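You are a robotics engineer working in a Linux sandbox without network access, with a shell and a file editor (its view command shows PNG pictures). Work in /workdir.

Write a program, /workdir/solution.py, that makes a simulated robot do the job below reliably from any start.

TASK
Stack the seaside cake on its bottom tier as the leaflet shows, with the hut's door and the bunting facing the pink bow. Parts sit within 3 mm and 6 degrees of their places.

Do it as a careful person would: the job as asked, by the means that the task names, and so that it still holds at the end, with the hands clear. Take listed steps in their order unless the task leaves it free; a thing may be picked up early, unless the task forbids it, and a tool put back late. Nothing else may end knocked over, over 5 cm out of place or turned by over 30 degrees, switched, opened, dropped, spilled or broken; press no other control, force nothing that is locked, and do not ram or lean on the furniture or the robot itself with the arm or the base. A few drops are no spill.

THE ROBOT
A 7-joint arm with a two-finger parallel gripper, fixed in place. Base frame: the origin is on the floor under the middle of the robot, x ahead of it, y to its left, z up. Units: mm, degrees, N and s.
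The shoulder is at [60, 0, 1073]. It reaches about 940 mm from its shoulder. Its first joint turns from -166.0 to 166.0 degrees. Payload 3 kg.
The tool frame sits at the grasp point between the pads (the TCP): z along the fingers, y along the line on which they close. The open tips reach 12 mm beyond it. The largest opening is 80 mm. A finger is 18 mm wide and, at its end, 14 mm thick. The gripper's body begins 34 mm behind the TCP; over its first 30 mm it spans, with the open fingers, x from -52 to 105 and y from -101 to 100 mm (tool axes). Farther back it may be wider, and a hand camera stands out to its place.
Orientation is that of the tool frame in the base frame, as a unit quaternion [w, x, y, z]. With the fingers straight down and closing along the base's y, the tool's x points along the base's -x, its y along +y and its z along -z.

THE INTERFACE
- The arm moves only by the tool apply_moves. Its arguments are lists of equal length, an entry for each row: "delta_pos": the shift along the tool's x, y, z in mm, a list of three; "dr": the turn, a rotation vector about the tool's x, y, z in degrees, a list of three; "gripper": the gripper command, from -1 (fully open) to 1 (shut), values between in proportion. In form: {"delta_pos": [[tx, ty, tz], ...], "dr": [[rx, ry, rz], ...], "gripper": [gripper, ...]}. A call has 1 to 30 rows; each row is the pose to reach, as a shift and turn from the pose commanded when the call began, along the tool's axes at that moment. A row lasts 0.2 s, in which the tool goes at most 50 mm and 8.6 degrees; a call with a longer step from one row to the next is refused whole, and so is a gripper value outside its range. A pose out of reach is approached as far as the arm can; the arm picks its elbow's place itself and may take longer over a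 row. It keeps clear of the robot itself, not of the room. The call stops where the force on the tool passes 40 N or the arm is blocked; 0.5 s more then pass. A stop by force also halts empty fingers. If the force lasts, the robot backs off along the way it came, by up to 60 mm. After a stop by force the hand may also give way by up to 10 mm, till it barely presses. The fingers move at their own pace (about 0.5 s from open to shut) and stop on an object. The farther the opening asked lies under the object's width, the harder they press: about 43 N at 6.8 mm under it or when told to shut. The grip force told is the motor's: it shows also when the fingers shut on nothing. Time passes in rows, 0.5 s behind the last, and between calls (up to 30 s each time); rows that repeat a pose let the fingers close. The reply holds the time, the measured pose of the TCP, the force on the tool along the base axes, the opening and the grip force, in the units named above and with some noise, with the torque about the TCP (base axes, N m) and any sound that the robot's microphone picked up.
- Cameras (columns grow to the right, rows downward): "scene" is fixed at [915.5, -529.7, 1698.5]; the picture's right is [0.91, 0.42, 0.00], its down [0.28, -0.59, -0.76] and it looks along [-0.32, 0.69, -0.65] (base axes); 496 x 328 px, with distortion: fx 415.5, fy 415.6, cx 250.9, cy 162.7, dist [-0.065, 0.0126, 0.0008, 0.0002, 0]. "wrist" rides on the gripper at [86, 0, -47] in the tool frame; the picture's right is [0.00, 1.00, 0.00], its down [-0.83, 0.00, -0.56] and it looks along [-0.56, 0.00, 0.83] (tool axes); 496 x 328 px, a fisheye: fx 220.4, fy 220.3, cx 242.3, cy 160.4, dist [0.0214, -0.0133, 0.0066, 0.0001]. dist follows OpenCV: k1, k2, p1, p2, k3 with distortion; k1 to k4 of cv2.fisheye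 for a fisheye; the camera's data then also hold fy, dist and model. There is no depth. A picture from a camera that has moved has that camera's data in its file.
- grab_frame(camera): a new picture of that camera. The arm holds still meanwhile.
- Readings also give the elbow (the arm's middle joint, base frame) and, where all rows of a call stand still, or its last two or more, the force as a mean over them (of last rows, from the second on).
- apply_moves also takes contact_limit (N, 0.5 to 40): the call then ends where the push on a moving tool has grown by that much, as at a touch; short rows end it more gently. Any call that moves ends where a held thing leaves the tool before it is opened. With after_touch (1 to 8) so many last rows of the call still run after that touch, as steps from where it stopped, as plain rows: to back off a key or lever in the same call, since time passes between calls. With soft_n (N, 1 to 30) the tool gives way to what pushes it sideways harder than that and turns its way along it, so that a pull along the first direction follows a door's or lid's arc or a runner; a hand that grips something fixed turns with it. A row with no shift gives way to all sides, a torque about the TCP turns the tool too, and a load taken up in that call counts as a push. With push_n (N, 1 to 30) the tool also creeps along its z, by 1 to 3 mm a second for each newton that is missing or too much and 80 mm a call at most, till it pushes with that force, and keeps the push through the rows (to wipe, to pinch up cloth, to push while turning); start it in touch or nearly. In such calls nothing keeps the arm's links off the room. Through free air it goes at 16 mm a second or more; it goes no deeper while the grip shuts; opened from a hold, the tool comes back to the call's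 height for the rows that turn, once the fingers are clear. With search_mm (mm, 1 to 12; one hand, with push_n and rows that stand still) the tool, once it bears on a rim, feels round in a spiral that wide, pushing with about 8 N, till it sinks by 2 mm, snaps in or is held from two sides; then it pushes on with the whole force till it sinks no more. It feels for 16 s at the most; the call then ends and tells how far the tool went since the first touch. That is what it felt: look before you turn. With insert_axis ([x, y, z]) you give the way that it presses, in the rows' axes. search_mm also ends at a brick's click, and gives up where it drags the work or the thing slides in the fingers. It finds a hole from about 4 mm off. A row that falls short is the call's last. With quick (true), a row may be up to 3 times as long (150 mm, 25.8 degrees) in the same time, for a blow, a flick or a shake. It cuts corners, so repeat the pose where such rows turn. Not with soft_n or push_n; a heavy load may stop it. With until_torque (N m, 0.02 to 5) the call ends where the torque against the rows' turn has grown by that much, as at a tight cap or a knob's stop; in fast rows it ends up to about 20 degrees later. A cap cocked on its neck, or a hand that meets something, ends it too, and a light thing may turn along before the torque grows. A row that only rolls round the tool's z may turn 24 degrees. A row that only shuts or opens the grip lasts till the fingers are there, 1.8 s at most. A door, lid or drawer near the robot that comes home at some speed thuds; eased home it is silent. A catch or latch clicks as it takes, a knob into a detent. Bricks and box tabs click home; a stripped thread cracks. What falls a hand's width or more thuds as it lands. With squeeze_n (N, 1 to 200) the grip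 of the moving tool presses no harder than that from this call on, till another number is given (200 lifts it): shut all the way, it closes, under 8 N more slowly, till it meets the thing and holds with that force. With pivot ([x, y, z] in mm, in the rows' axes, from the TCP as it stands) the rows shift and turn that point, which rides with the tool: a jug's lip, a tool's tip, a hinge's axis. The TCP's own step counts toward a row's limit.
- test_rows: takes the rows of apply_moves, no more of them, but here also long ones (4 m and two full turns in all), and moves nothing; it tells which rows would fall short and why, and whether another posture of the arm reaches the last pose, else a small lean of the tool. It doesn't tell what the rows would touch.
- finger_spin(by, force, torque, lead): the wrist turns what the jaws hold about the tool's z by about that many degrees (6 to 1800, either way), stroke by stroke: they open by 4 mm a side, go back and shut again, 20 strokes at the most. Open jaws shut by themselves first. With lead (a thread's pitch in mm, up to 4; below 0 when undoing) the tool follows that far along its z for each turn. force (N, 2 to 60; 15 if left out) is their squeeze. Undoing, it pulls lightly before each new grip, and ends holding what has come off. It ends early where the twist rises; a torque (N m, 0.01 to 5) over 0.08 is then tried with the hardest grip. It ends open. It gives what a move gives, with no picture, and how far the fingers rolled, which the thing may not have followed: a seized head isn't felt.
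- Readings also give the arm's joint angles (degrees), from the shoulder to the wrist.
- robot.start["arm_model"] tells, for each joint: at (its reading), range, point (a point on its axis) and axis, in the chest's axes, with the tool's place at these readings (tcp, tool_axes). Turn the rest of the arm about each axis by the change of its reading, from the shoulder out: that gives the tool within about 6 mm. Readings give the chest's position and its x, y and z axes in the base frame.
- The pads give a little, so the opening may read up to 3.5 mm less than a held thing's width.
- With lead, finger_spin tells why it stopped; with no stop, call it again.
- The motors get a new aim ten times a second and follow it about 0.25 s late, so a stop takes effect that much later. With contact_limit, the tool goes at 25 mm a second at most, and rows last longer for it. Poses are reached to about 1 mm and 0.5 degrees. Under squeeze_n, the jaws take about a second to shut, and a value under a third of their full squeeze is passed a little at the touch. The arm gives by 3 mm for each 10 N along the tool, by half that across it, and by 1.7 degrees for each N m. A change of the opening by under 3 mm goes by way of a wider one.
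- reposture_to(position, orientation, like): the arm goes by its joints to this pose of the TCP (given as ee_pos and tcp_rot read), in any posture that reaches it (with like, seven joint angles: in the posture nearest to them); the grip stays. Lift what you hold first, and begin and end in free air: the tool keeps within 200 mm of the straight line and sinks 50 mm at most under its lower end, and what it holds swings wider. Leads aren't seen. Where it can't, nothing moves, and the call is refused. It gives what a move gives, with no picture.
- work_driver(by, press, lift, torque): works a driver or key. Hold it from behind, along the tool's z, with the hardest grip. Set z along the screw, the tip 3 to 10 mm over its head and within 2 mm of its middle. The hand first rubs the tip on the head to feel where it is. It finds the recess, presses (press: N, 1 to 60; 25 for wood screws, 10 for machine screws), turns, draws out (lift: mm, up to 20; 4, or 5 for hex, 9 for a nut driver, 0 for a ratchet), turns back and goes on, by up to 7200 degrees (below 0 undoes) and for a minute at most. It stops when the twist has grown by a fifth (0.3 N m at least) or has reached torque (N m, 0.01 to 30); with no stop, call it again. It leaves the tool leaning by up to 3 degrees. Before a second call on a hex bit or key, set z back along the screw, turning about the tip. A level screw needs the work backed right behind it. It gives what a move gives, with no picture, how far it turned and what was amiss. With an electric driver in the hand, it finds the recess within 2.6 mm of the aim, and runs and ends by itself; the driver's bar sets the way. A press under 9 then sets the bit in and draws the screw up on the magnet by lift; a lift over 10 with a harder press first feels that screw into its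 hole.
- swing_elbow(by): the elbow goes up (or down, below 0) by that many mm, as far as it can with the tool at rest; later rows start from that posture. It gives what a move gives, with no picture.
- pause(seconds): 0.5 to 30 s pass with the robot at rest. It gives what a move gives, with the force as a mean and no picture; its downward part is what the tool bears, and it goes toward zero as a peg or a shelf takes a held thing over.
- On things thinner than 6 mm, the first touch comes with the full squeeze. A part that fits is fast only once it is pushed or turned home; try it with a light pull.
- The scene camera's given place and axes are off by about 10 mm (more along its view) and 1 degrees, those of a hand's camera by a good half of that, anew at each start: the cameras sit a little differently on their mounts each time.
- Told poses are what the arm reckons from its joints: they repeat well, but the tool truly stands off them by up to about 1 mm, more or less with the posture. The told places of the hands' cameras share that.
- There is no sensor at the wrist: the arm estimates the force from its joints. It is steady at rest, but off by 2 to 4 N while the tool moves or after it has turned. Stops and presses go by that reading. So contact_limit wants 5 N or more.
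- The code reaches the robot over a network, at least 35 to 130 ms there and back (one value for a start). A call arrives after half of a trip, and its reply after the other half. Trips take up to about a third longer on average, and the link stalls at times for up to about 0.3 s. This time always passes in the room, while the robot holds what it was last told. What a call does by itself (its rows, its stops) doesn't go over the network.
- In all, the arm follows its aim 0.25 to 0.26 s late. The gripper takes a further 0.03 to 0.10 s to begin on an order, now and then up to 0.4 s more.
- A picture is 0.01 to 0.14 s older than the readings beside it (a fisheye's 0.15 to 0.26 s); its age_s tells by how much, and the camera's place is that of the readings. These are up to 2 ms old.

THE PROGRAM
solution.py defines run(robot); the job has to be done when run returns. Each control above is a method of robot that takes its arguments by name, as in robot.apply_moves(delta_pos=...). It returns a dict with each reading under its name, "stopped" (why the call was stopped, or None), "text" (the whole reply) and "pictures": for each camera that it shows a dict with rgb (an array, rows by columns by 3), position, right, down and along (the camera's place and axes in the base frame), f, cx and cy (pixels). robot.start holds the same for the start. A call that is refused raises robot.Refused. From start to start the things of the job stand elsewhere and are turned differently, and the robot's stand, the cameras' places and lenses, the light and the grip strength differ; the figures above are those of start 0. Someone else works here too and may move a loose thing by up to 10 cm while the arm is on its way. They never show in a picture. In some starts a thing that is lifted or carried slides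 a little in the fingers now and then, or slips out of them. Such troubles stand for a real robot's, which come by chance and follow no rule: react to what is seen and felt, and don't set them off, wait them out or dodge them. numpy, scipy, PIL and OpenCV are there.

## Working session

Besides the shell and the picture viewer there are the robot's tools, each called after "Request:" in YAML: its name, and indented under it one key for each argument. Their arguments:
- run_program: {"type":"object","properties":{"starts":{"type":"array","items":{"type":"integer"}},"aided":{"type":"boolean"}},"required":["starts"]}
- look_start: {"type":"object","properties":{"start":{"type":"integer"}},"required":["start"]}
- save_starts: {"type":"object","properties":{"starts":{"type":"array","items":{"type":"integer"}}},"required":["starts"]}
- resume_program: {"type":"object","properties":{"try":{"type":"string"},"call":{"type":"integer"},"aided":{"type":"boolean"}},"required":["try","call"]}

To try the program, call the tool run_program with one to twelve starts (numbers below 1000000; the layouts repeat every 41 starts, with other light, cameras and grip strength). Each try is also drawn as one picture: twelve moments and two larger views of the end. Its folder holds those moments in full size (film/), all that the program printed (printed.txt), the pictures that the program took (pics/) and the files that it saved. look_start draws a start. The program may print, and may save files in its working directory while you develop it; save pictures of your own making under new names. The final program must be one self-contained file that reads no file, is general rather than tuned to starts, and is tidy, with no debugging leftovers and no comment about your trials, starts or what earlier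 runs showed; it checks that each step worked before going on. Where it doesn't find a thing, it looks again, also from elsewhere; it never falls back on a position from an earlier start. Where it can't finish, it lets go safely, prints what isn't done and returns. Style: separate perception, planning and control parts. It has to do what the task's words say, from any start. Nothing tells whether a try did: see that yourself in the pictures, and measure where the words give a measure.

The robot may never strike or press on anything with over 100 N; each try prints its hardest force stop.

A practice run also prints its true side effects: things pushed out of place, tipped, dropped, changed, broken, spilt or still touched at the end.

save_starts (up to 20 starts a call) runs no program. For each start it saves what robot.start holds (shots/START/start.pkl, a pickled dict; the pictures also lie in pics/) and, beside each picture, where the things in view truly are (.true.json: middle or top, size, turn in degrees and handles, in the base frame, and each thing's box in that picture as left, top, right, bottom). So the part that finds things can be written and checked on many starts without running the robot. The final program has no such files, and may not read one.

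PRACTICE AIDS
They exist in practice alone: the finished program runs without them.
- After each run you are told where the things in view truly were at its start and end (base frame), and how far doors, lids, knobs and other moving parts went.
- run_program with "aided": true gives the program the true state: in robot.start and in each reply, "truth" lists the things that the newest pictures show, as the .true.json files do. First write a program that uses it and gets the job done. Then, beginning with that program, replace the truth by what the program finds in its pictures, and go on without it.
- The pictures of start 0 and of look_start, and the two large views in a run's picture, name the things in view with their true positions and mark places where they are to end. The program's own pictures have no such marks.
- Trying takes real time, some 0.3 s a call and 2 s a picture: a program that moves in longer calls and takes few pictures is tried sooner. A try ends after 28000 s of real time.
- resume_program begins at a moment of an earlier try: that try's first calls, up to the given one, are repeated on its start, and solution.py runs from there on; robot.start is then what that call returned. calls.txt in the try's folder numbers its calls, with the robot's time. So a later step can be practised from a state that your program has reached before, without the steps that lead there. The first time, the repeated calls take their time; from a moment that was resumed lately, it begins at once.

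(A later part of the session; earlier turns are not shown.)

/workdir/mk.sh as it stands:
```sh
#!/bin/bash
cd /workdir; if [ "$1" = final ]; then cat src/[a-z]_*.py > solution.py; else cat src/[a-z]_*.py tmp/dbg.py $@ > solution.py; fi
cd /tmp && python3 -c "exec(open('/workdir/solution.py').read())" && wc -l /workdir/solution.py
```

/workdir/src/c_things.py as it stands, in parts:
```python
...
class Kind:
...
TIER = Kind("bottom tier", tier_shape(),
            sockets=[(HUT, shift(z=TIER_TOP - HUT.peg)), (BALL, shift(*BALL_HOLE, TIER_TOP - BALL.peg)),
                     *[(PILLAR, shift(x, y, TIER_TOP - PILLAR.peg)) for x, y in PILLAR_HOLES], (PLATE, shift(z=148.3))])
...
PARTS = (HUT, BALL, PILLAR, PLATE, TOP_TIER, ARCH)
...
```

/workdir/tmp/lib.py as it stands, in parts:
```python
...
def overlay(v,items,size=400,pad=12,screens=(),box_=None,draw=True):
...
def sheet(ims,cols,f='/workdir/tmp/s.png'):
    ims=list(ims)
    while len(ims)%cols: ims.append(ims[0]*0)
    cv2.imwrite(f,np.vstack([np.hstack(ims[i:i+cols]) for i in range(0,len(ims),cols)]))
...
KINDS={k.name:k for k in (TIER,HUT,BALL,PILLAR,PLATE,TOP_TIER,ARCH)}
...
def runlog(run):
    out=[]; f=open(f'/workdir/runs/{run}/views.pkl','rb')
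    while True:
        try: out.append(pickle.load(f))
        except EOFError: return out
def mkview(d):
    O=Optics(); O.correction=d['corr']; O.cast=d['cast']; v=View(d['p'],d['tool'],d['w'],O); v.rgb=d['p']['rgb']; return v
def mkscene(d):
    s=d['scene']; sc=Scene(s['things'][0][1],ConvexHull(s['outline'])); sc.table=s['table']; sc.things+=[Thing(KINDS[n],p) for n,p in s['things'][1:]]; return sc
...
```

```bash
cd /workdir; for f in dbg drop lib ed why mock rnd; do echo "#### $f"; cat tmp/$f.py; done; ls tmp runs
```

```text
#### dbg


# ---- development logging (not part of the final file)
import pickle, time, os, traceback
np.set_printoptions(suppress=True, linewidth=200)
LOG = open('trace.txt', 'w', buffering=1); NV = [0]; T0 = time.time(); B = [None]
def say(*a): print('%6.1f' % (B[0].arm.reading['t'] if B[0] else 0), *a, file=LOG)
def show(T): return 'None' if T is None else 'p%s y%.1f t%.1f' % (T[:3, 3].round(1), heading(T[:3, 0]), angle_between(T[:3, 2], Z))
def _wrap(cls, name, after=None, before=None):
    old = getattr(cls, name)
    def new(self, *a, **k):
        pre = before(self, *a, **k) if before else None; t0 = time.time()
        r = old(self, *a, **k)
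        if after: after(self, r, pre, time.time() - t0, *a, **k)
        return r
    setattr(cls, name, new)
KNOWN = {'stops so far','stopped','text','t','ee_pos','tcp_rot','contact_force','ft_torque','gripper_width','gripper_force','joint angles','elbow','chest position','chest axes','pictures','truth','mean force',"joints allow a turn about the tool's z of",'arm_model'}
def _follow(self, r, pre, dt, poses, **k):
    l = self.reading; extra = {a: b for a, b in l.items() if a not in KNOWN and not a.startswith('stopped in')}
    if (l['stopped'] and 'as much as was asked' not in l['stopped']) or extra: say('   follow', l['stopped'] and l['stopped'][:70], extra, l['ee_pos'], 'w', l['gripper_width'])
_wrap(Arm, 'follow', _follow)
def _picture(self):
    r = self.robot.grab_frame(camera='wrist'); self.truth = r.get('truth'); self.last = r['pictures']['wrist']; return self.last
Arm.picture = _picture
def _snap(self, v, pre, dt):
    v.n = NV[0]; NV[0] += 1
    st = None if self.scene is None else dict(table=self.scene.table, outline=self.scene.outline.points[self.scene.outline.vertices], things=[(t.kind.name, t.pose) for t in self.scene.things])
    with open('views.pkl', 'ab') as f: pickle.dump(dict(p=self.arm.last, tool=v.tool, w=v.opening, corr=self.optics.correction, cast=self.optics.cast, scene=st, held=self.held and self.scene.things.index(self.held), truth=self.arm.truth, t=self.arm.reading['t']), f)
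_wrap(Pilot, 'snap', _snap)
def _err(thing):
    tr = [t for t in (B[0].arm.truth or []) if t['name'] == thing.kind.name]
    if not tr or thing.pose is None: return ''
    t = min(tr, key=lambda t: np.linalg.norm(thing.middle - t['centre']))
    return 'ERR %s y%.0f t%d' % ((thing.middle - t['centre']).round(1), wrap(heading(thing.pose[:3, 0]) - t['yaw'], thing.kind.period), t['tilt'])
_wrap(Scene, 'locate', lambda s, r, p, dt, th, vs: say('locate', th.kind.name, [v.n for v in vs], r, show(th.pose), r and '%.2f' % s.support(th, vs), _err(th), '%.1fs' % dt))
_wrap(Pilot, 'gauge', lambda s, r, p, dt, vs: say('gauge', show(r), difference(np.eye(4), s.optics.correction).round(2), s.optics.cast.round(2)))
_wrap(Planner, 'transfer', lambda s, r, p, dt, sc, th, seats: say('transfer', th.kind.name, r[0] and (round(r[0].cost, 1), r[0].width, 'lean %.0f/%.0f' % (angle_between((th.pose @ r[0].pose)[:3, 2], -Z), angle_between(r[0].pose[:3, 2], -Z)), 'seat' if r[1][0][0].base else show(r[1][0][0].pose)), '%.1fs' % dt))
_wrap(Planner, 'rake', lambda s, r, p, dt, sc, th: say('rake', th.kind.name, r and [show(x) for x in r], '%.1fs' % dt))
_wrap(Builder, 'pick', lambda s, r, p, dt, th, g: say('picked', th.kind.name, 'v', NV[0] - 1, 'w', s.arm.opening))
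def _sight(s, r, pre, dt, seat):
    th = s.pilot.held; v = s.pilot.lastview
    say('sight', v.n, 'hand', difference(np.eye(4), s.pilot.in_hand @ inverse(pre[0])).round(1), '%.2f' % s.scene.support(th, [v]), *(('base', difference(pre[1], seat.base.pose).round(1)[[0, 1, 2, 5]], '%.2f' % s.scene.support(seat.base, [v])) if seat.base else ()), 'w', s.arm.opening, _err(th))
_wrap(Pilot, 'snap', lambda s, v, p, dt: setattr(s, 'lastview', v))
_wrap(Builder, 'sight', _sight, lambda s, seat: (s.pilot.in_hand, seat.base and seat.base.pose))
_wrap(Arm, 'press', lambda s, r, p, dt, d, f: say('press', round(d, 1), f, r, 'went %.1f' % (p[2, 3] - s.pose[2, 3]), 'side', (s.pose - p)[:2, 3].round(1), s.reading['contact_force']), lambda s, d, f: s.pose)
_wrap(Builder, 'confirm', lambda s, r, p, dt, th, seat, e: say('released', th.kind.name, 'v', NV[0] - 1, difference(seat.pose, th.pose).round(1), '%.2f' % s.scene.support(th, [s.pilot.lastview]), _err(th)))
_wrap(Scene, 'gone_from', lambda s, r, p, dt, th, vs: r and say('GONE', th.kind.name, [v.n for v in vs], _err(th)))
_wrap(Scene, 'in_doubt', lambda s, r, p, dt, th, vs: r and say('DOUBT', th.kind.name, [v.n for v in vs], _err(th)))
_wrap(Builder, 'place', lambda s, r, p, dt, seats: (r and seats[0].base) or say('place', bool(seats[0].base), r))
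def _sb(self, *a): Exception.__init__(self, *a); say('SETBACK', *a, 'v', NV[0] - 1)
Setback.__init__ = _sb
_wrap(Builder, '__init__', lambda s, r, p, dt, robot: B.__setitem__(0, s))
#### drop
# ---- practice only: lets parts fall in mid-carry
RNG = np.random.default_rng(int(time.time())); DROPPED = set(); DROP = [False]
KINDS_TO_DROP = PARTS
_travel = Pilot.travel
def _tr(self, target):
    DROP[0] = bool(self.held and self.held.kind in KINDS_TO_DROP and self.held not in DROPPED)
    if DROP[0]: DROPPED.add(self.held)
    return _travel(self, target)
Pilot.travel = _tr
_fol = Arm.follow
def _fo(self, poses, **k):
    if not DROP[0]: return _fol(self, poses, **k)
    DROP[0] = False; n = int(RNG.integers(1, len(poses) + 1))
    if n > 6: _fol(self, poses[:n - 4]); poses = poses[n - 4:]; n = 4
    chunk = (list(poses) + [poses[-1]] * 3)[:n + 2]
    rows = np.array([difference(self.aim, p) for p in chunk]); g = 1 - 2 * min(80, self.opening + 14) / 80
    self.reading = self.robot.apply_moves(delta_pos=rows[:, :3].tolist(), dr=rows[:, 3:].tolist(), gripper=[1.0] * (n - 1) + [g] * 3)
    self.aim = self.pose; say('DROP', B[0].pilot.held.kind.name, self.pose[:3, 3].round(), self.reading.get('heard')); self.set_jaws(0)
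    return False
Arm.follow = _fo
_fm = Pilot.find_missing
def _fm2(self, views=(), needed=PARTS):
    try: return _fm(self, views, needed)
    except Setback:
        say('TRUTH', [(t['name'], t['centre'], t['yaw'], t['tilt']) for t in self.arm.truth if t['name'] in [x.kind.name for x in self.scene.things if x.pose is None]]); raise
Pilot.find_missing = _fm2
def run(robot):
    b = Builder(robot); b.PATIENCE = 2; b.ROUNDS = 70
    while True:
        un = b.build(); say('UNDONE', un); seats = b.open_seats()
        if not seats or un == ['whole cake']: break
        k = seats[0].kind; cands = [t for t in b.loose() if t.kind is k and t in DROPPED] or [t for t in b.loose() if t.kind is k]
        if k in (PLATE, TOP_TIER, ARCH): break
        lost = [t for t in cands if t.pose is None] or cands
        b.seats.remove(seats[0]); t = lost[0]
        if t.pose is None: b.scene.things.remove(t)
        else: t.kind = Kind('junk ' + k.name, k.shape)
#### lib
import pickle,sys,time,glob,json
for f in sorted(glob.glob('/workdir/src/[a-z]_*.py')): exec(compile(open(f).read(),f,'exec'))
def Pose(r):
    q=r['tcp_rot']; T=shift(*r['ee_pos']); T[:3,:3]=Rotation.from_quat([*q[1:],q[0]]).as_matrix(); return T
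def at(x,y,z,yaw): return shift(x,y,z)@turn(Z,yaw)
def show(T): return 'p %s yaw %.2f tilt %.2f'%(T[:3,3].round(2),heading(T[:3,0]),angle_between(T[:3,2],Z))
np.set_printoptions(suppress=True,linewidth=200)
def logviews(run,O,f='log.pkl'):
    out=[]
    for tag,p,T,w in pickle.load(open(f'/workdir/runs/{run}/{f}','rb')):
        v=View(p,T,w,O); v.rgb=p['rgb']; v.tag=tag; out.append(v)
    return out
def overlay(v,items,size=400,pad=12,screens=(),box_=None,draw=True):
    ls=[Outline(s,p,v,screens,2) for s,p in items]; px=np.vstack([l.pixels for l in ls if len(l.points)] or [np.array([[0,0],[496,328.]])])
    lo,hi=px.min(0)-pad,px.max(0)+pad
    if box_ is not None: lo,hi=np.array(box_[:2]),np.array(box_[2:])
    c=(lo+hi)/2; k=size/(hi-lo).max()
    M=np.array([[-k,0,size/2+k*c[0]],[0,-k,size/2+k*c[1]]])
    im=cv2.warpAffine(v.rgb[:,:,::-1],M,(size,size),flags=cv2.INTER_CUBIC)
    for l in ls:
        if not len(l.points) or not draw: continue
        t=l.match(np.zeros(len(l.points)),0.8)[0]
        for q,g in zip(l.pixels@M[:,:2].T+M[:,2],t): cv2.circle(im,(int(q[0]*16),int(q[1]*16)),14,(255,0,0) if g>0.4 else (0,0,255),-1,cv2.LINE_AA,4)
    return im
def sheet(ims,cols,f='/workdir/tmp/s.png'):
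    ims=list(ims)
    while len(ims)%cols: ims.append(ims[0]*0)
    cv2.imwrite(f,np.vstack([np.hstack(ims[i:i+cols]) for i in range(0,len(ims),cols)]))
_d=open('/workdir/tmp/dev.py').read(); exec(_d[_d.index('import inspect'):]); exec(open('/workdir/tmp/models.py').read())
def O24():
    O=Optics(); O.correction=nudge([6.77,2.42,12.6,.17,.35,-.42]); return O
def picviews(run,O,names=None):
    out=[]; st=pickle.load(open('/workdir/shots/%d/start.pkl'%(int(run.split('start')[1])%41),'rb')); v=View(st['pictures']['wrist'],Pose(st),80,O); M=inverse(v.tool)@v.told
    for f in sorted(glob.glob(f'/workdir/runs/{run}/pics/*wrist.json')):
        p=json.load(open(f)); p['rgb']=cv2.imread(f[:-4]+'png')[:,:,::-1].copy(); v=View(p,np.eye(4),80,O); v.tool=v.told@inverse(M); v.rgb=p['rgb']; out.append(v)
    return out
def truth0(n):
    T={}
    for c in ('scene','wrist'):
        for t in json.load(open(f'/workdir/shots/{n%41}/pics/000_{c}.true.json'))['things']: T[(t['name'],tuple(t['centre']))]=t
    return list(T.values())
KINDS={k.name:k for k in (TIER,HUT,BALL,PILLAR,PLATE,TOP_TIER,ARCH)}
def truethings(tr,dz=0):
    out=[]
    for t in tr:
        if t['name'] in KINDS and t['tilt']<5:
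            out.append(Thing(KINDS[t['name']],at(*t['centre'][:2],t['foot_top_z'][0]+dz,t['yaw'])))
    P=[t.pose for t in out if t.kind is PILLAR]; A=[t.pose for t in out if t.kind is ARCH][0]
    out.append(Thing(RACK,at(*np.mean([p[:2,3] for p in P],0),740+dz,heading(P[0][:3,0])))); out.append(Thing(FOAM,A@shift(y=-38.3,z=-4)))
    return out
KINDS.update({k.name:k for k in (FOAM,RACK,LEAFLET)})
def runlog(run):
    out=[]; f=open(f'/workdir/runs/{run}/views.pkl','rb')
    while True:
        try: out.append(pickle.load(f))
        except EOFError: return out
def mkview(d):
    O=Optics(); O.correction=d['corr']; O.cast=d['cast']; v=View(d['p'],d['tool'],d['w'],O); v.rgb=d['p']['rgb']; return v
def mkscene(d):
    s=d['scene']; sc=Scene(s['things'][0][1],ConvexHull(s['outline'])); sc.table=s['table']; sc.things+=[Thing(KINDS[n],p) for n,p in s['things'][1:]]; return sc
def planner(n): return Planner(pickle.load(open(f'/workdir/shots/{n%41 if n%41<40 else 0}/start.pkl','rb')))
#### ed
def sub(p,a,b,n=1):
    s=open(p).read(); assert s.count(a)>=1,(p,a); open(p,'w').write(s.replace(a,b,n))
def between(p,a,b,new):
    s=open(p).read(); i=s.index(a); j=s.index(b,i) if b else len(s); open(p,'w').write(s[:i]+new+s[j:])
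#### why
import sys; A=sys.argv[1:]; sys.argv=sys.argv[:1]
exec(open('/workdir/tmp/mock.py').read())
from collections import Counter
def reasons(P,poses,rel,opening,moves):
    j,sp=P.kinematics.solve(poses); out=[]
    for k in range(len(poses)):
        why=None
        for m,(b,a) in enumerate([(np.eye(4),np.eye(4))]+moves):
            jj,s=P.kinematics.solve((b@poses[k]@a)[None],j[k:k+1])
            if sp[k]<=0 or s[0]<=0: why='reach%d'%m; break
            tools,pts,ax=P.kinematics.forward(jj); F=np.eye(4); F[:3]=np.stack([np.cross(ax[0,5],ax[0,4]),ax[0,5],ax[0,4],pts[0,4]],-1)
            w=[]
            if rel.gaps(carry(F,FOREARM_POINTS),12).min()<12: w.append('forearm')
            if rel.gaps(carry(tools,finger_points(opening)),4).min()<2: w.append('finger')
            g=rel.gaps(carry(tools,HAND_POINTS),4)[0]
            if g.min()<4: w.append('hand%s%.0f'%(HAND_POINTS[g.argmin()].round().astype(int).tolist(),g.min()) if V else 'hand')
            if w: why='+'.join(w)+'@%d'%m; break
        out.append(why or 'ok')
    return out
def plan_pic(sc,size=480):
    r=sc.relief(); c=r._cells(sc.tier.pose[:3,3]); h=r.heights[c[0]-240:c[0]+240,c[1]-240:c[1]+240]
    im=cv2.applyColorMap(np.clip((h-sc.table)*1.6,0,255).astype(np.uint8),cv2.COLORMAP_TURBO)
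    o=(r._cells(np.array([60,0,0.]))-c+240)[::-1]
    for rad in (700,800,850): cv2.circle(im,tuple(int(x) for x in o),rad//2,(255,255,255),1)
    return cv2.resize(im[::-1,::-1].copy(),(size,size))
V=False
def why(n,b,name):
    sc=b.scene; kind=KINDS[name]; P=b.planner; th=[t for t in b.loose() if t.kind is kind][0]; rel=sc.relief(th)
    spin=turn(Z,heading(th.pose[2,:2])) if kind in (BALL,PILLAR) and th.tilt>3 else np.eye(4)
    gs=[g for g in kind.grips if (th.pose@spin@g.pose)[2,2]<-0.3 and abs((th.pose@spin@g.pose)[2,1])<0.25]
    tools=np.array([th.pose@spin@g.pose for g in gs]); rs=[]
    for w in {g.width for g in gs}:
        i=[k for k,g in enumerate(gs) if g.width==w]; rs+=list(zip(i,reasons(P,tools[i],rel,w+20,[(np.eye(4),shift(z=-70)),(shift(z=45),np.eye(4))])))
    print(n,name,show(th.pose),'reach %.0f'%np.linalg.norm((th.middle-P.kinematics.shoulder)[:2]),Counter(r for _,r in rs).most_common(12 if V else 8))
    return plan_pic(sc)
if A:
    V=len(A)>1; ims=[]
    for n in eval(A[0]):
        un,log,b=simulate(n); ims.append(why(n,b,un[0]) if un else plan_pic(scene_of(n))); cv2.putText(ims[-1],str(n),(5,25),0,0.8,(255,255,255),2)
    sheet(ims,4)
#### mock
exec(open('/workdir/tmp/lib.py').read())
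class Refused(Exception): pass
class Mock:
    Refused=Refused
    def __init__(s,n):
        s.start=pickle.load(open(f'/workdir/shots/{n}/start.pkl','rb')); s.K=Kinematics(s.start); s.T=Pose(s.start); s.j=np.array(s.start['joint angles'],float); s.w=80; s.width=0; s.calls=0; s.notes=[]
    def reply(s,stopped=None):
        x,y,z,w=Rotation.from_matrix(s.T[:3,:3]).as_quat(); s.calls+=1
        return {'ee_pos':s.T[:3,3].tolist(),'tcp_rot':[w,x,y,z],'joint angles':s.j.tolist(),'gripper_width':s.w,'stopped':stopped}
    def apply_moves(s,delta_pos,dr,gripper,**o):
        T0=s.T; rows=np.c_[delta_pos,dr]; prev=np.eye(4)
        for r in rows:
            d=difference(prev,nudge(r)); prev=nudge(r)
            if np.linalg.norm(d[:3])>50 or np.linalg.norm(d[3:])>8.6: s.notes.append('LONG ROW %s'%d.round(1))
        for r in rows[::4].tolist()+[rows[-1]]:
            s.T=T0@nudge(r); j,sp=s.K.solve(s.T[None],s.j[None]); 
            if sp[0]<-9: s.notes.append('spare %.0f'%sp[0])
            else: s.j=j[0]
        s.w=max((1-gripper[-1])*40,s.width if gripper[-1]>0.999 else 0); return s.reply()
    def reposture_to(s,position,orientation,like):
        s.j=np.array(like); return s.reply()
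def scene_of(n):
    tr=truth0(n); th=truethings(tr); tier=[t for t in th if t.kind is TIER][0]; R=[t for t in th if t.kind is RACK][0].pose
    R=max((R@turn(Z,a) for a in (0,90,180,270)),key=lambda R:R[:3,0]@unit(tier.pose[:3,3]-R[:3,3]))
    sc=Scene(tier.pose,ConvexHull(carry(R,box((-420,870),(-140,580),(0,)))[:,:2])); sc.things+=[t for t in th if t is not tier]
    sc.things.append(Thing(LEAFLET,R@at(-40,415,0,0)))
    for t in tr:
        if t['tilt']>5:
            k=KINDS[t['name']]; up={70:k.lying[0],83:k.lying[1],86:k.lying[2]}.get(t['tilt'],tilted(t['tilt'],(0,))[0])
            sc.things.append(Thing(k)); lay(sc,sc.things[-1],up,t['centre'][:2],t['yaw'])
    return sc
def lay(sc,th,up,xy,yaw):
    p=turn(Z,yaw)@swing(up,Z); c=carry(p,th.kind.shape.centre[None])[0]
    th.pose=shift(xy[0]-c[0],xy[1]-c[1],sc.table-carry(p,th.kind.shape.corners)[:,2].min())@p
Pilot.snap=lambda s: type('V',(),{'tool':s.arm.pose})
Scene.locate=lambda s,t,v: True
Scene.gone_from=lambda s,t,v: False
Scene.fitted=lambda s,t,v,f,pose=None,**k: t.pose if pose is None else pose
Scene.support=lambda *a,**k: 1
Builder.feel_for_pegs=lambda s,g: g
def _press(s,depth,force):
    b=s.builder; z=b.seat_z+(s.aim[2,3]-b.pilot.held.pose[2,3]); s.slide(shift(z=z-s.aim[2,3])@s.aim,5); return True
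Arm.press=_press
_pl=Planner.placings
def simulate(n,change=None,verbose=False):
    r=Mock(n); b=Builder(r); b.arm.builder=b; sc=scene_of(n); log=[]
    if change: log.append(change(sc))
    def survey():
        p=b.pilot; p.overviews(p.azimuth(sc.tier.middle),p.SWEEPS[0]); p.scene=sc
        v=p.close_views(sc.tier.pose[:3,3]+TIER_TOP*Z,p.GAUGING)
        if len(v)<5: log.append('gauge%d'%len(v))
    b.pilot.survey=survey; b.SETBACKS=1; b.ROUNDS=14
    pick=b.pick; sight=b.sight; cv=b.pilot.close_views
    def cv_(t,w,*a):
        v=cv(t,w,*a)
        if len(v)<len(w): log.append('views%d/%d'%(len(v),len(w)))
        return v
    b.pilot.close_views=cv_
    def pick_(th,g):
        r.width=g.width; lean=angle_between(g.pose[:3,2],-Z)
        if g.cost>2.5 or lean>25 or verbose: log.append('%s w%d %.0f/%.0f'%(th.kind.name.split()[-1],g.width,angle_between((th.pose@g.pose)[:3,2],-Z),lean))
        pick(th,g)
    def sight_(seat):
        b.seat_z=seat.pose[2,3]
        if not seat.base and log[-1:]!=['park']: log.append('park')
    b.pick=pick_; b.sight=sight_
    def pr(s): 
        if 'SETBACK '+s not in log: log.append('SETBACK '+s)
    globals()['print']=pr
    try: un=b.build()
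    finally: del globals()['print']
    return un,log+sorted(set(r.notes))[:3],b
if __name__=='__main__' and len(sys.argv)>1:
    for n in eval(sys.argv[1]):
        t0=time.time(); un,log,b=simulate(n); print(n,'FAIL '+un[0] if un else 'ok',log,'%.0fs'%(time.time()-t0),flush=True)
#### rnd
import sys; A=sys.argv[1:]; sys.argv=sys.argv[:1]
exec(open('/workdir/tmp/why.py').read().replace('A=sys.argv[1:]; ','').split('\nif A:')[0])
def case(seed,kinds,mode):
    rng=np.random.default_rng(seed); n=int(rng.integers(40)); kind=KINDS[kinds[seed%len(kinds)]]; sc=scene_of(n); seats=recipe(sc)
    idx=[i for i,s in enumerate(seats) if s.kind is kind]; k=idx[int(rng.integers(len(idx)))]; used=[]
    for s in seats[:k]:
        t=[t for t in sc.all(s.kind) if t not in used][0]; used.append(t); t.pose=s.pose; s.filled=t
    th=[t for t in sc.all(kind) if t not in used][0]; rel=sc.relief(th); m=th.middle.copy()
    if kind is PILLAR:
        for t in sc.all(kind):
            if t not in used and t is not th: pass
    while True:
        u=rng.uniform()**2 if mode=='drop' else 0; a=rng.uniform(0,6.3); xy=(m*(1-u)+sc.tier.middle*u)[:2]+rng.uniform(30,100)*np.array([np.cos(a),np.sin(a)])
        lying=mode=='drop' or (kind in (HUT,BALL) and rng.uniform()<0.5)
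        lay(sc,th,kind.lying[int(rng.integers(min(4,len(kind.lying))))] if lying and kind.lying else Z,xy,rng.uniform(0,360))
        P=carry(th.pose,np.vstack([kind.shape.skin,kind.shape.corners])); P[:,2]=sc.table
        if rel.gaps(P,4).min()>-1 and sc.beyond_table(P).max()<0: break
    r=Mock(n); b=Builder(r); b.arm.builder=b; log=[]
    b.pilot.overviews(b.pilot.azimuth(sc.tier.middle),[(0,420,130,0)]); b.pilot.scene=sc; b.seats=seats
    pick=b.pick
    def pick_(th,g):
        r.width=g.width; log.append('w%d %.0f/%.0f'%(g.width,angle_between((th.pose@g.pose)[:3,2],-Z),angle_between(g.pose[:3,2],-Z))); pick(th,g)
    def sight_(seat):
        b.seat_z=seat.pose[2,3]
        if not seat.base and log[-1][:4]!='park': log.append('park%d'%seat.depth)
    b.pick=pick_; b.sight=sight_; p0=th.pose; b.loose=lambda: [th]
    for _ in range(4):
        try: b.fill([s for s in seats if s.kind is kind and not s.filled])
        except Setback as e: log.append(str(e)); break
        if any(s.filled is th for s in seats): return True,n,kind,log+r.notes[:1],b,p0
    return False,n,kind,log,b,p0
if __name__=='__main__':
    ims=[]; good=0
    for seed in eval(A[0]):
        t0=time.time(); ok,n,kind,log,b,p0=case(seed,A[1].split(','),A[2]); good+=ok
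        if not ok or len(log)>1: print(seed,'L%d'%n,kind.name,'ok' if ok else 'FAIL',log,'tilt %.0f'%angle_between(p0[:3,2],Z),'%.0fs'%(time.time()-t0),flush=True)
        if not ok and len(ims)<8:
            if not b.pilot.held: why(n,b,kind.name)
            ims.append(plan_pic(b.scene)); cv2.putText(ims[-1],str(seed),(5,25),0,0.8,(255,255,255),2); sheet(ims,4,'/workdir/tmp/s_%s.png'%A[2])
    print('good',good,'of',len(eval(A[0])))
runs:
002_start1
004_start24
005_start24
006_start24
007_start24
008_start24
009_start24
010_start24
011_start24
012_start24
013_start24
014_start24
015_start24
016_start0
016_start1
016_start14
016_start2
016_start20
016_start25
016_start3
016_start30
016_start31
016_start39
016_start7
016_start9
017_start30
018_start0
019_start20
019_start25
019_start31
019_start7
020_start0
021_start44
021_start52
021_start66
021_start80
022_start102
022_start110
022_start113
022_start124
022_start135
022_start44
022_start89
022_start96
023_start135
023_start41

tmp:
base3.py
cal0.py
cam.py
dbg.py
dev.py
drop.py
ed.py
ex2.py
ex3.py
exp_hand.py
explore_base.py
hand.py
kin.py
leaf.py
lib.py
m0.txt
m1.txt
m_scene_a.png
m_scene_b.png
m_wrist_a.png
m_wrist_b.png
meas.py
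mock.py
models.py
mos.py
rnd.py
s.png
s2.png
s3.png
s_drop.png
s_move.png
sheet.py
src_018
src_022
t1.py
t10.py
t2.py
t3.py
t4.py
t5.py
t6.py
t7.py
t8.py
t9.py
t_ik.py
tab.py
why.py
x10.py
x4.py
x5.py
x6.py
x7.py
x8.py
x9.py
x_base.py
z.py
```

```bash
cd /workdir; ./mk.sh final; cp -r src tmp/src_023; grep -v -E "^ *[0-9.]+ (sight|press|gauge)" runs/023_start41/trace.txt | cut -c1-190 | head -120
```

```text
1810 /workdir/solution.py
  12.8 locate top tier [0, 1, 2] True p[796.4 256.4 742. ] y14.7 t0.0 0.75 ERR [1.4 1.4 2. ] y-69 t0 3.4s
  12.8 locate foam block [0, 1, 2] True p[633.1 160.  741.9] y-45.0 t0.0 0.62  0.8s
  12.8 locate pillar block [0, 1, 2] True p[282.6 489.3 741.9] y44.8 t0.0 0.65  0.8s
  12.8 locate cake pillar [0, 1, 2] True p[282.  445.1 744.7] y44.6 t0.1 0.73 ERR [-1.1  2.   1.5] y-0 t0 0.8s
  12.8 locate cake pillar [0, 1, 2] True p[327.4 490.5 745. ] y44.9 t0.1 0.68 ERR [-0.7  2.3  1.7] y-0 t0 0.9s
  12.8 locate cake pillar [0, 1, 2] True p[282.4 537.2 745. ] y44.7 t0.9 0.65 ERR [-0.9  3.4  1.8] y-0 t0 1.0s
  12.8 locate cake pillar [0, 1, 2] True p[236.5 490.1 745.2] y44.5 t0.2 0.66 ERR [-1.7  2.1  1.9] y-1 t0 1.3s
  12.8 locate separator plate [0, 1, 2] True p[376.2 641.2 741.9] y176.0 t0.0 0.75 ERR [0.2 1.2 2.4] y-0 t0 2.1s
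  12.8 locate leaflet [0, 1, 2] True p[587.  775.  746.6] y-31.3 t2.7 0.67  0.8s
  12.8 locate bunting arch [0, 1, 2] True p[658.  186.2 746.8] y135.0 t1.4 0.62 ERR [-0.8  0.2  2.4] y-0 t2 3.2s
  12.8 locate beach hut [0, 1, 2] True p[582.3  85.8 741.9] y120.4 t0.0 0.76 ERR [-0.7  0.8  2.2] y-1 t0 3.3s
  12.8 locate beach ball [0, 1, 2] True p[682.9 353.2 742. ] y-16.3 t0.0 0.66 ERR [2.9 2.2 2.4] y1 t0 2.6s
  57.0 locate cake pillar [0, 1, 2, 3, 4, 5, 6, 7] True p[237.4 486.9 745.5] y46.6 t0.5 0.64 ERR [-0.9 -0.6  2.3] y2 t0 3.8s
  81.4 locate beach hut [8, 9] True p[582.   85.3 740.9] y120.6 t0.0 0.72 ERR [-1.   0.3  1.1] y-0 t0 3.0s
  81.4 transfer beach hut (np.float64(2.7), 32, 'lean 0/0', 'seat') 1.3s
  98.2 picked beach hut v 10 w 31.6
 100.4 DROP beach hut [575. 140. 860.] thud
 103.0 SETBACK the beach hut slipped out of the fingers v 10
 115.5 locate beach hut [11, 12] False None False  8.3s
 138.0 locate beach hut [13, 14, 15] False None False  10.0s
 166.3 locate beach hut [16, 17, 18, 19] False None False  18.8s
 200.2 locate beach hut [20, 21, 22, 23, 24] False None False  13.8s
 200.2 SETBACK the beach hut is nowhere to be seen v 24
 200.2 TRUTH [('beach hut', [289.0, 95.0, 20.0], -120.0, 83)]
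 226.4 locate beach hut [25, 26] False None False  8.5s
 250.3 locate beach hut [27, 28, 29] False None False  10.5s
 278.1 locate beach hut [30, 31, 32, 33] False None False  12.4s
 310.2 locate beach hut [34, 35, 36, 37, 38] False None False  13.7s
 310.2 SETBACK the beach hut is nowhere to be seen v 38
 310.2 TRUTH [('beach hut', [289.0, 95.0, 20.0], -120.0, 83)]
 328.0 UNDONE ['beach hut', 'beach ball', 'cake pillar', 'cake pillar', 'cake pillar', 'cake pillar', 'separator plate', 'top tier', 'bunting arch']
 340.8 locate beach ball [40, 41] True p[679.5 351.2 741. ] y-16.8 t0.0 0.80 ERR [-0.5  0.2  1.4] y0 t0 1.8s
 340.8 transfer beach ball (np.float64(0.0), 28, 'lean 0/0', 'seat') 2.2s
 360.3 picked beach ball v 42 w 17.6
 362.2 DROP beach ball [579. 346. 881.] None
 364.5 SETBACK the beach ball slipped out of the fingers v 42
 376.6 locate beach ball [43, 44] True p[680.7 351.2 741. ] y-17.5 t0.0 0.63 ERR [0.7 0.2 1.4] y-1 t0 1.7s
 392.2 locate beach ball [45, 46] True p[679.4 351.7 741. ] y-15.9 t0.0 0.82 ERR [-0.6  0.7  1.4] y0 t0 1.7s
 392.2 transfer beach ball (np.float64(0.0), 28, 'lean 0/0', 'seat') 2.7s
 411.2 picked beach ball v 47 w 26.3
 440.2 released beach ball v 50 [  -0.2   -0.    -0.     0.    -0.  -134.8] 0.70 ERR [0.4 0.7 1.5] y0 t0
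 452.5 locate cake pillar [51, 52] True p[282.6 442.6 744.2] y44.8 t0.2 0.71 ERR [-0.4 -0.2  1. ] y-0 t0 1.0s
 452.5 transfer cake pillar (np.float64(0.5), 25, 'lean 0/0', 'seat') 3.4s
 471.8 picked cake pillar v 53 w 24.6
 476.5 DROP cake pillar [471. 435. 958.] None
 479.1 SETBACK the cake pillar slipped out of the fingers v 53
 490.0 locate cake pillar [54, 55] True p[430.4 440.  820.8] y12.7 t0.3 0.58 ERR [-0.8  0.2  1.6] y1 t0 3.2s
 505.4 locate cake pillar [56, 57] True p[237.7 487.9 744.3] y45.2 t0.2 0.66 ERR [-0.4 -0.   1.1] y0 t0 1.0s
 505.4 transfer cake pillar (np.float64(0.3), 25, 'lean 0/0', 'seat') 2.7s
 525.6 picked cake pillar v 58 w 24.6
 529.4 DROP cake pillar [ 467.  362. 1003.] None
 532.6 SETBACK the cake pillar slipped out of the fingers v 58
 538.0 UNDONE ['cake pillar', 'cake pillar', 'cake pillar', 'cake pillar', 'separator plate', 'top tier', 'bunting arch']
 552.5 locate cake pillar [60, 61] True p[372.9 395.7 764.8] y-51.8 t75.4 0.69 ERR [ 0.4 -0.   4.4] y-2 t72 3.1s
 552.5 transfer cake pillar None 0.7s
 552.5 rake cake pillar ['p[357.7 459.3 801.2] y135.0 t160.0', 'p[299.  400.6 801.2] y135.0 t160.0'] 1.1s
 565.7    follow stopped in row 18: the force on the tool passed its limit at 40 N (the {} [364.6, 457.9, 907.6] w 0.6
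 565.7 SETBACK the arm didn't arrive: stopped in row 18: the force on the tool passed its limit at 40 N (the readings are from after the stop); the commanded pose is now the measured one v 6
 588.5 locate cake pillar [64, 65] True p[371.8 396.9 759. ] y-46.4 t72.4 0.69 ERR [-0.2  0.5  1.5] y4 t72 2.9s
 588.5 transfer cake pillar None 1.2s
 588.5 rake cake pillar None 1.5s
 588.5 SETBACK there is no way to take hold of the cake pillar v 65
 616.9 locate cake pillar [68, 69] True p[371.9 396.9 759.4] y-34.7 t72.9 0.69 ERR [-0.1  0.7  1.3] y0 t72 2.6s
 616.9 transfer cake pillar None 0.7s
 616.9 rake cake pillar None 2.1s
 616.9 SETBACK there is no way to take hold of the cake pillar v 69
 629.9 UNDONE ['cake pillar', 'cake pillar', 'cake pillar', 'separator plate', 'top tier', 'bunting arch']
 643.3 locate cake pillar [71, 72] True p[327.7 487.8 744.5] y43.5 t0.1 0.69 ERR [-0.4 -0.1  1.3] y-2 t0 1.0s
 643.3 transfer cake pillar (np.float64(0.0), 25, 'lean 0/0', 'seat') 2.9s
 660.9 picked cake pillar v 73 w 24.6
 665.0 DROP cake pillar [393. 414. 956.] thud
 667.4 SETBACK the cake pillar slipped out of the fingers v 73
 678.6 locate cake pillar [74, 75] True p[376.5 436.3 750.8] y146.1 t0.1 0.65 ERR [-0.5  0.2  1.6] y4 t0 1.7s
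 691.0 locate cake pillar [76, 77] True p[376.4 436.  750.2] y103.3 t0.4 0.64 ERR [-0.3  0.3  1. ] y6 t0 2.9s
 691.0 transfer cake pillar (np.float64(0.0), 25, 'lean 0/0', 'seat') 3.6s
 714.1 picked cake pillar v 78 w 24.4
 755.2 released cake pillar v 82 [ 1.1 -1.8 -0.   0.  -0.  -0. ] 0.52 ERR [-1.1 -0.7  1.7] y-7 t0
 768.2 locate cake pillar [83, 84] True p[282.  533.1 744.5] y44.8 t0.2 0.65 ERR [-0.8  0.2  1.3] y-0 t0 1.0s
 768.2 transfer cake pillar (np.float64(0.0), 25, 'lean 0/0', 'seat') 3.9s
 791.4 picked cake pillar v 85 w 23.8
 795.3 DROP cake pillar [ 366.  386. 1023.] thud
 797.7 SETBACK the cake pillar slipped out of the fingers v 85
 804.1 UNDONE ['cake pillar', 'separator plate', 'top tier', 'bunting arch']
 818.8 locate separator plate [87, 88] True p[375.8 640.5 741. ] y-26.3 t0.1 0.68 ERR [-0.2  0.4  1.5] y-0 t0 1.9s
 818.8 transfer separator plate (np.float64(0.0), 12, 'lean 0/0', 'seat') 3.6s
 837.9 picked separator plate v 89 w 11.5
 842.0 DROP separator plate [463. 380. 959.] None
 844.2 SETBACK the separator plate slipped out of the fingers v 89
 855.3 DOUBT bottom tier [90, 91] ERR [-0.2 -0.1  1. ] y-0 t0
 855.3 locate bottom tier [90, 91] False p[462.8 380.9 741. ] y-54.0 t0.0 False ERR [-0.2 -0.1  1. ] y-0 t0 6.8s
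 855.3 SETBACK the bottom tier isn't where it was v 91
 877.1 locate separator plate [92, 93, 94] True p[497.5 377.4 830.6] y101.3 t11.0 0.68 ERR [-1.4 -1.4  0.6] y-0 t13 3.0s
 890.8 locate separator plate [95, 96] True p[497.1 377.7 831.1] y79.4 t11.3 0.60 ERR [-1.7 -1.   1.1] y0 t13 5.9s
 890.8 transfer separator plate (np.float64(0.0), 12, 'lean 11/0', 'seat') 3.5s
 914.5 picked separator plate v 97 w 11.5
 944.4 SETBACK the separator plate doesn't sit in its place v 100
 966.1 locate separator plate [103, 104] False p[466.7 382.5 889.3] y81.4 t0.0 False ERR [ 4.7 -1.5 34.8] y-11 t42 2.8s
 966.1 SETBACK the separator plate isn't where it was v 104
 980.2 DOUBT cake pillar [105, 106] ERR [-0.1 -1.7  0.7] y6 t1
 980.2 locate separator plate [105, 106] False None False  3.6s
 998.9 locate separator plate [107, 108, 109] False None False  5.0s
1024.5 locate separator plate [110, 111, 112, 113] False None False  6.9s
1052.4 locate separator plate [114, 115, 116, 117, 118] False None False  6.9s
1052.4 SETBACK the separator plate is nowhere to be seen v 118
1052.4 TRUTH [('separator plate', [462.0, 384.0, 878.0], -133.0, 42)]
1071.4 locate separator plate [119, 120] False None False  3.8s
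1090.2 locate separator plate [121, 122, 123] False None False  5.9s
1116.5 locate separator plate [124, 125, 126, 127] False None False  6.0s
1144.6 locate separator plate [128, 129, 130, 131, 132] False None False  6.2s
1144.6 SETBACK the separator plate is nowhere to be seen v 132
1144.6 TRUTH [('separator plate', [462.0, 384.0, 878.0], -133.0, 42)]
1157.8 UNDONE ['cake pillar', 'separator plate', 'top tier', 'bunting arch']
1170.3 locate separator plate [134, 135, 136] False None False  4.7s
1194.0 locate separator plate [137, 138, 139, 140] False None False  7.8s
1224.1 locate separator plate [141, 142, 143, 144, 145] False None False  7.4s
1224.1 SETBACK the separator plate is nowhere to be seen v 145
1224.1 TRUTH [('separator plate', [462.0, 384.0, 878.0], -133.0, 42)]
1243.6 locate separator plate [146, 147] False None False  2.9s
1261.5 locate separator plate [148, 149, 150] False None False  4.9s
1285.0 locate separator plate [151, 152, 153, 154] False None False  6.0s
```

```bash
cd /workdir; grep -v -E "^ *[0-9.]+ (sight|press|gauge)" runs/023_start135/trace.txt | cut -c1-170 | tail -n +14 | grep -v "False None False" | head -100
```

```text
  95.6 locate beach hut [9, 10] True p[336.2 375.8 740. ] y160.1 t0.0 0.75 ERR [ 0.2 -1.2  0.2] y0 t0 1.5s
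  95.6 transfer beach hut (np.float64(5.4), 44, 'lean 6/6', 'seat') 0.7s
 112.2 picked beach hut v 11 w 43.7
 115.8 DROP beach hut [344. 424. 891.] thud
 120.0 SETBACK the beach hut slipped out of the fingers v 11
 130.2 locate beach hut [12, 13] True p[301.  409.9 754.9] y-162.0 t81.2 0.74 ERR [ 0.6 -0.1  0.4] y1 t83 2.2s
 142.6 locate beach hut [14, 15] True p[300.9 409.9 755. ] y-165.4 t81.8 0.83 ERR [ 0.5 -0.2  0. ] y-2 t83 2.5s
 142.6 transfer beach hut (np.float64(8.9), 32, 'lean 28/54', 'p[428.2 550.8 804. ] y-44.7 t0.0') 8.9s
 167.8 picked beach hut v 16 w 31.7
 188.0 place False True
 199.9 locate beach hut [19, 20] True p[430.4 548.4 803.4] y120.1 t0.1 0.78 ERR [ 0.4 -0.7 -0.3] y0 t0 1.8s
 199.9 transfer beach hut (np.float64(1.2), 32, 'lean 12/12', 'seat') 1.1s
 218.8 picked beach hut v 21 w 31.7
 240.9 released beach hut v 24 [ 0.2  0.   0.  -0.   0.   0. ] 0.86 ERR [-0.2 -0.3  0.3] y0 t0
 253.2 locate beach ball [25, 26] True p[627.6 271.6 740.1] y56.9 t0.0 0.79 ERR [-0.4 -0.4  0.5] y-0 t0 2.0s
 253.2 transfer beach ball (np.float64(0.0), 28, 'lean 0/0', 'seat') 2.2s
 274.4 picked beach ball v 27 w 25.9
 276.7 DROP beach ball [568. 368. 857.] None
 279.8 SETBACK the beach ball slipped out of the fingers v 27
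 291.3 locate beach ball [28, 29] True p[540.4 396.8 748. ] y50.4 t80.6 0.70 ERR [ 1.1 -0.6 -1.4] y3 t93 2.6s
 305.1 locate beach ball [30, 31] True p[538.  395.  755.1] y38.4 t94.0 0.82 ERR [ 0.6 -1.1  0.5] y6 t93 2.4s
 305.1 transfer beach ball None 0.8s
 305.1 rake beach ball None 2.5s
 305.1 SETBACK there is no way to take hold of the beach ball v 31
 332.9 locate beach ball [34, 35] True p[538.1 394.7 754.8] y38.6 t93.7 0.84 ERR [ 0.7 -1.4  0.4] y7 t93 2.4s
 332.9 transfer beach ball None 0.5s
 332.9 rake beach ball None 1.9s
 332.9 SETBACK there is no way to take hold of the beach ball v 35
 344.3 UNDONE ['beach ball', 'cake pillar', 'cake pillar', 'cake pillar', 'cake pillar', 'separator plate', 'top tier', 'bunting arch']
 357.5 locate cake pillar [37, 38] True p[141.8 583.3 743.3] y-43.6 t0.2 0.67 ERR [ 0.7 -0.4  0. ] y1 t0 0.6s
 357.5 transfer cake pillar (np.float64(0.0), 25, 'lean 0/0', 'seat') 2.3s
 374.2 picked cake pillar v 39 w 23.8
 376.2 DROP cake pillar [209. 578. 946.] None
 379.1 SETBACK the cake pillar slipped out of the fingers v 39
 389.6 locate cake pillar [40, 41] True p[141.5 581.9 743.8] y-45.0 t0.5 0.72 ERR [ 0.4 -0.6  0.6] y-1 t0 1.1s
 401.4 locate cake pillar [42, 43] True p[141.8 582.6 743.2] y-43.7 t0.3 0.67 ERR [ 0.7 -0.2 -0.1] y0 t0 0.6s
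 401.4 transfer cake pillar (np.float64(0.0), 25, 'lean 0/0', 'seat') 2.4s
 418.3 picked cake pillar v 44 w 24.0
 437.9 released cake pillar v 47 [ 0.2 -0.4 -0.   0.  -0.   0. ] 0.58 ERR [ 0.4 -1.3  0.8] y1 t0
 449.1 locate cake pillar [48, 49] True p[ 96.3 628.8 743.3] y-46.8 t0.1 0.68 ERR [ 0.3 -0.1  0.1] y-2 t0 0.6s
 449.1 transfer cake pillar (np.float64(0.0), 25, 'lean 0/0', 'seat') 3.6s
 468.1 picked cake pillar v 50 w 24.7
 472.8 DROP cake pillar [428. 550. 956.] thud
 475.9 SETBACK the cake pillar slipped out of the fingers v 50
 481.7 UNDONE ['cake pillar', 'cake pillar', 'cake pillar', 'separator plate', 'top tier', 'bunting arch']
 495.1 locate cake pillar [52, 53] True p[187.2 628.6 742.9] y-46.5 t0.3 0.70 ERR [ 0.1 -0.2 -0.3] y-1 t0 0.6s
 495.1 transfer cake pillar (np.float64(0.0), 25, 'lean 0/0', 'seat') 2.7s
 512.7 picked cake pillar v 54 w 24.0
 515.2 DROP cake pillar [322. 550. 958.] None
 518.5 SETBACK the cake pillar slipped out of the fingers v 54
 528.4 locate cake pillar [55, 56] True p[405.6 507.6 819.9] y93.2 t0.8 0.63 ERR [-0.5 -1.6  0.6] y1 t0 2.7s
 542.2 locate cake pillar [57, 58] True p[406.  509.4 819.6] y134.5 t0.2 0.64 ERR [-0.1 -0.5  0.4] y-2 t0 1.8s
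 542.2 transfer cake pillar (np.float64(0.0), 25, 'lean 0/0', 'seat') 3.8s
 561.7 picked cake pillar v 59 w 24.2
 706.3 SETBACK the cake pillar doesn't sit in its place v 72
 727.4 locate cake pillar [75, 76] False p[324.2 550.3 782.1] y14.8 t0.0 False ERR [-8.8 32.2  6.9] y-2 t90 3.4s
 727.4 SETBACK the cake pillar isn't where it was v 76
 805.8 SETBACK the cake pillar is nowhere to be seen v 90
 805.8 TRUTH [('cake pillar', [364.0, 525.0, 833.0], 41.0, 90), ('cake pillar', [379.0, 607.0, 839.0], -48.0, 0), ('cake pillar', [141.0, 675.0, 801.0], -45.0, 0), ('cake
 882.5 SETBACK the cake pillar is nowhere to be seen v 104
 882.5 TRUTH [('cake pillar', [364.0, 525.0, 833.0], 41.0, 90), ('cake pillar', [379.0, 607.0, 839.0], -48.0, 0), ('cake pillar', [141.0, 675.0, 801.0], -45.0, 0), ('cake
 891.3 UNDONE ['cake pillar', 'cake pillar', 'separator plate', 'top tier', 'bunting arch']
 905.0 locate cake pillar [106, 107] True p[142.  673.8 743.3] y-43.1 t0.2 0.69 ERR [ 1.  -1.   0.1] y2 t0 0.9s
 905.0 transfer cake pillar (np.float64(0.0), 25, 'lean 0/0', 'seat') 3.7s
 923.6 picked cake pillar v 108 w 23.5
 927.2 DROP cake pillar [378. 498. 957.] None
 930.3 SETBACK the cake pillar slipped out of the fingers v 108
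 940.1 locate cake pillar [109, 110] True p[525.2 418.7 753.9] y-170.4 t90.8 0.72 ERR [ 0.2 -0.5  0. ] y1 t91 2.2s
 953.5 locate cake pillar [111, 112] True p[524.7 418.5 753.8] y166.8 t91.1 0.75 ERR [-0.4 -0.6 -0.3] y-7 t91 2.0s
 953.5 transfer cake pillar None 1.0s
 953.5 rake cake pillar None 0.7s
 953.5 SETBACK there is no way to take hold of the cake pillar v 112
 978.4 locate cake pillar [115, 116] True p[524.6 418.6 753.9] y166.2 t91.0 0.74 ERR [-0.4 -0.6 -0.1] y7 t91 2.9s
 978.4 transfer cake pillar None 1.2s
 978.4 rake cake pillar None 1.1s
 978.4 SETBACK there is no way to take hold of the cake pillar v 116
 988.8 UNDONE ['cake pillar', 'separator plate', 'top tier', 'bunting arch']
1002.5 locate separator plate [118, 119] True p[208.7 813.6 740. ] y-77.2 t0.0 0.74 ERR [ 0.7 -1.4  0.5] y0 t0 2.4s
1002.5 transfer separator plate (np.float64(2.2), 12, 'lean 18/18', 'seat') 2.5s
1025.3 picked separator plate v 120 w 11.5
1029.7 DROP separator plate [228. 803. 852.] None
1032.0 SETBACK the separator plate slipped out of the fingers v 120
1048.1 locate separator plate [121, 122] True p[208.5 813.2 740.1] y-54.5 t0.0 0.74 ERR [ 0.5 -1.8  0.6] y0 t0 2.9s
1062.9 locate separator plate [123, 124] True p[208.4 813.6 740.1] y57.8 t0.0 0.77 ERR [ 0.4 -1.4  0.6] y0 t0 1.7s
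1062.9 transfer separator plate (np.float64(2.2), 12, 'lean 18/18', 'seat') 2.4s
1087.2 picked separator plate v 125 w 11.5
1117.6 SETBACK the separator plate doesn't sit in its place v 128
1139.4 locate separator plate [131, 132] True p[405.4 417.9 774.9] y122.4 t35.5 0.67 ERR [0.1 0.4 1. ] y0 t36 3.7s
1139.4 transfer separator plate (np.float64(4.3), 12, 'lean 7/42', 'seat') 2.5s
1160.9 picked separator plate v 133 w 11.5
1194.1 SETBACK the separator plate doesn't sit in its place v 136
1199.5 UNDONE ['separator plate', 'top tier', 'bunting arch']
```

```bash
cd /workdir; cat > tmp/v1.py <<'E'
exec(open('/workdir/tmp/lib.py').read())
KINDS.update({'junk '+k.name:Kind('junk '+k.name,k.shape) for k in PARTS})
L=runlog('023_start41'); ims=[]
for i in (59,62,63,66,67,74,75,90,91):
    d=L[i]; v=mkview(d); sc=mkscene(d)
    ims.append(overlay(v,[(TIER.shape,sc.tier.pose)],400,40,draw=False)); cv2.putText(ims[-1],str(i),(5,25),0,0.8,(0,0,255),2)
    print(i,[(t['centre'],t['yaw'],t['tilt']) for t in d['truth'] if t['name']=='cake pillar'])
sheet(ims,3)
E
OMP_NUM_THREADS=1 python3 tmp/v1.py
```

```text
59 [([336.0, 438.0, 775.0], -5.0, 72), ([431.0, 440.0, 877.0], -123.0, 0), ([283.0, 533.0, 801.0], -45.0, 0), ([328.0, 488.0, 801.0], -45.0, 0)]
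62 [([336.0, 438.0, 775.0], -5.0, 72), ([431.0, 440.0, 877.0], -123.0, 0), ([283.0, 533.0, 801.0], -45.0, 0), ([328.0, 488.0, 801.0], -45.0, 0)]
63 [([336.0, 438.0, 775.0], -5.0, 72), ([431.0, 440.0, 877.0], -123.0, 0), ([283.0, 533.0, 801.0], -45.0, 0), ([328.0, 488.0, 801.0], -45.0, 0)]
66 [([336.0, 438.0, 775.0], -5.0, 72), ([417.0, 381.0, 833.0], 165.0, 91), ([283.0, 533.0, 801.0], -45.0, 0), ([328.0, 488.0, 801.0], -45.0, 0)]
67 [([336.0, 438.0, 775.0], -5.0, 72), ([417.0, 381.0, 833.0], 165.0, 91), ([283.0, 533.0, 801.0], -45.0, 0), ([328.0, 488.0, 801.0], -45.0, 0)]
74 [([336.0, 438.0, 775.0], -5.0, 72), ([417.0, 381.0, 833.0], 165.0, 91), ([283.0, 533.0, 801.0], -45.0, 0), ([377.0, 436.0, 807.0], -98.0, 0)]
75 [([336.0, 438.0, 775.0], -5.0, 72), ([417.0, 381.0, 833.0], 165.0, 91), ([283.0, 533.0, 801.0], -45.0, 0), ([377.0, 436.0, 807.0], -98.0, 0)]
90 [([329.0, 431.0, 775.0], -122.0, 72), ([431.0, 384.0, 833.0], 171.0, 91), ([346.0, 349.0, 765.0], -41.0, 72), ([410.0, 388.0, 839.0], 106.0, 0)]
91 [([329.0, 431.0, 775.0], -122.0, 72), ([431.0, 384.0, 833.0], 171.0, 91), ([346.0, 349.0, 765.0], -41.0, 72), ([410.0, 388.0, 839.0], 106.0, 0)]
```

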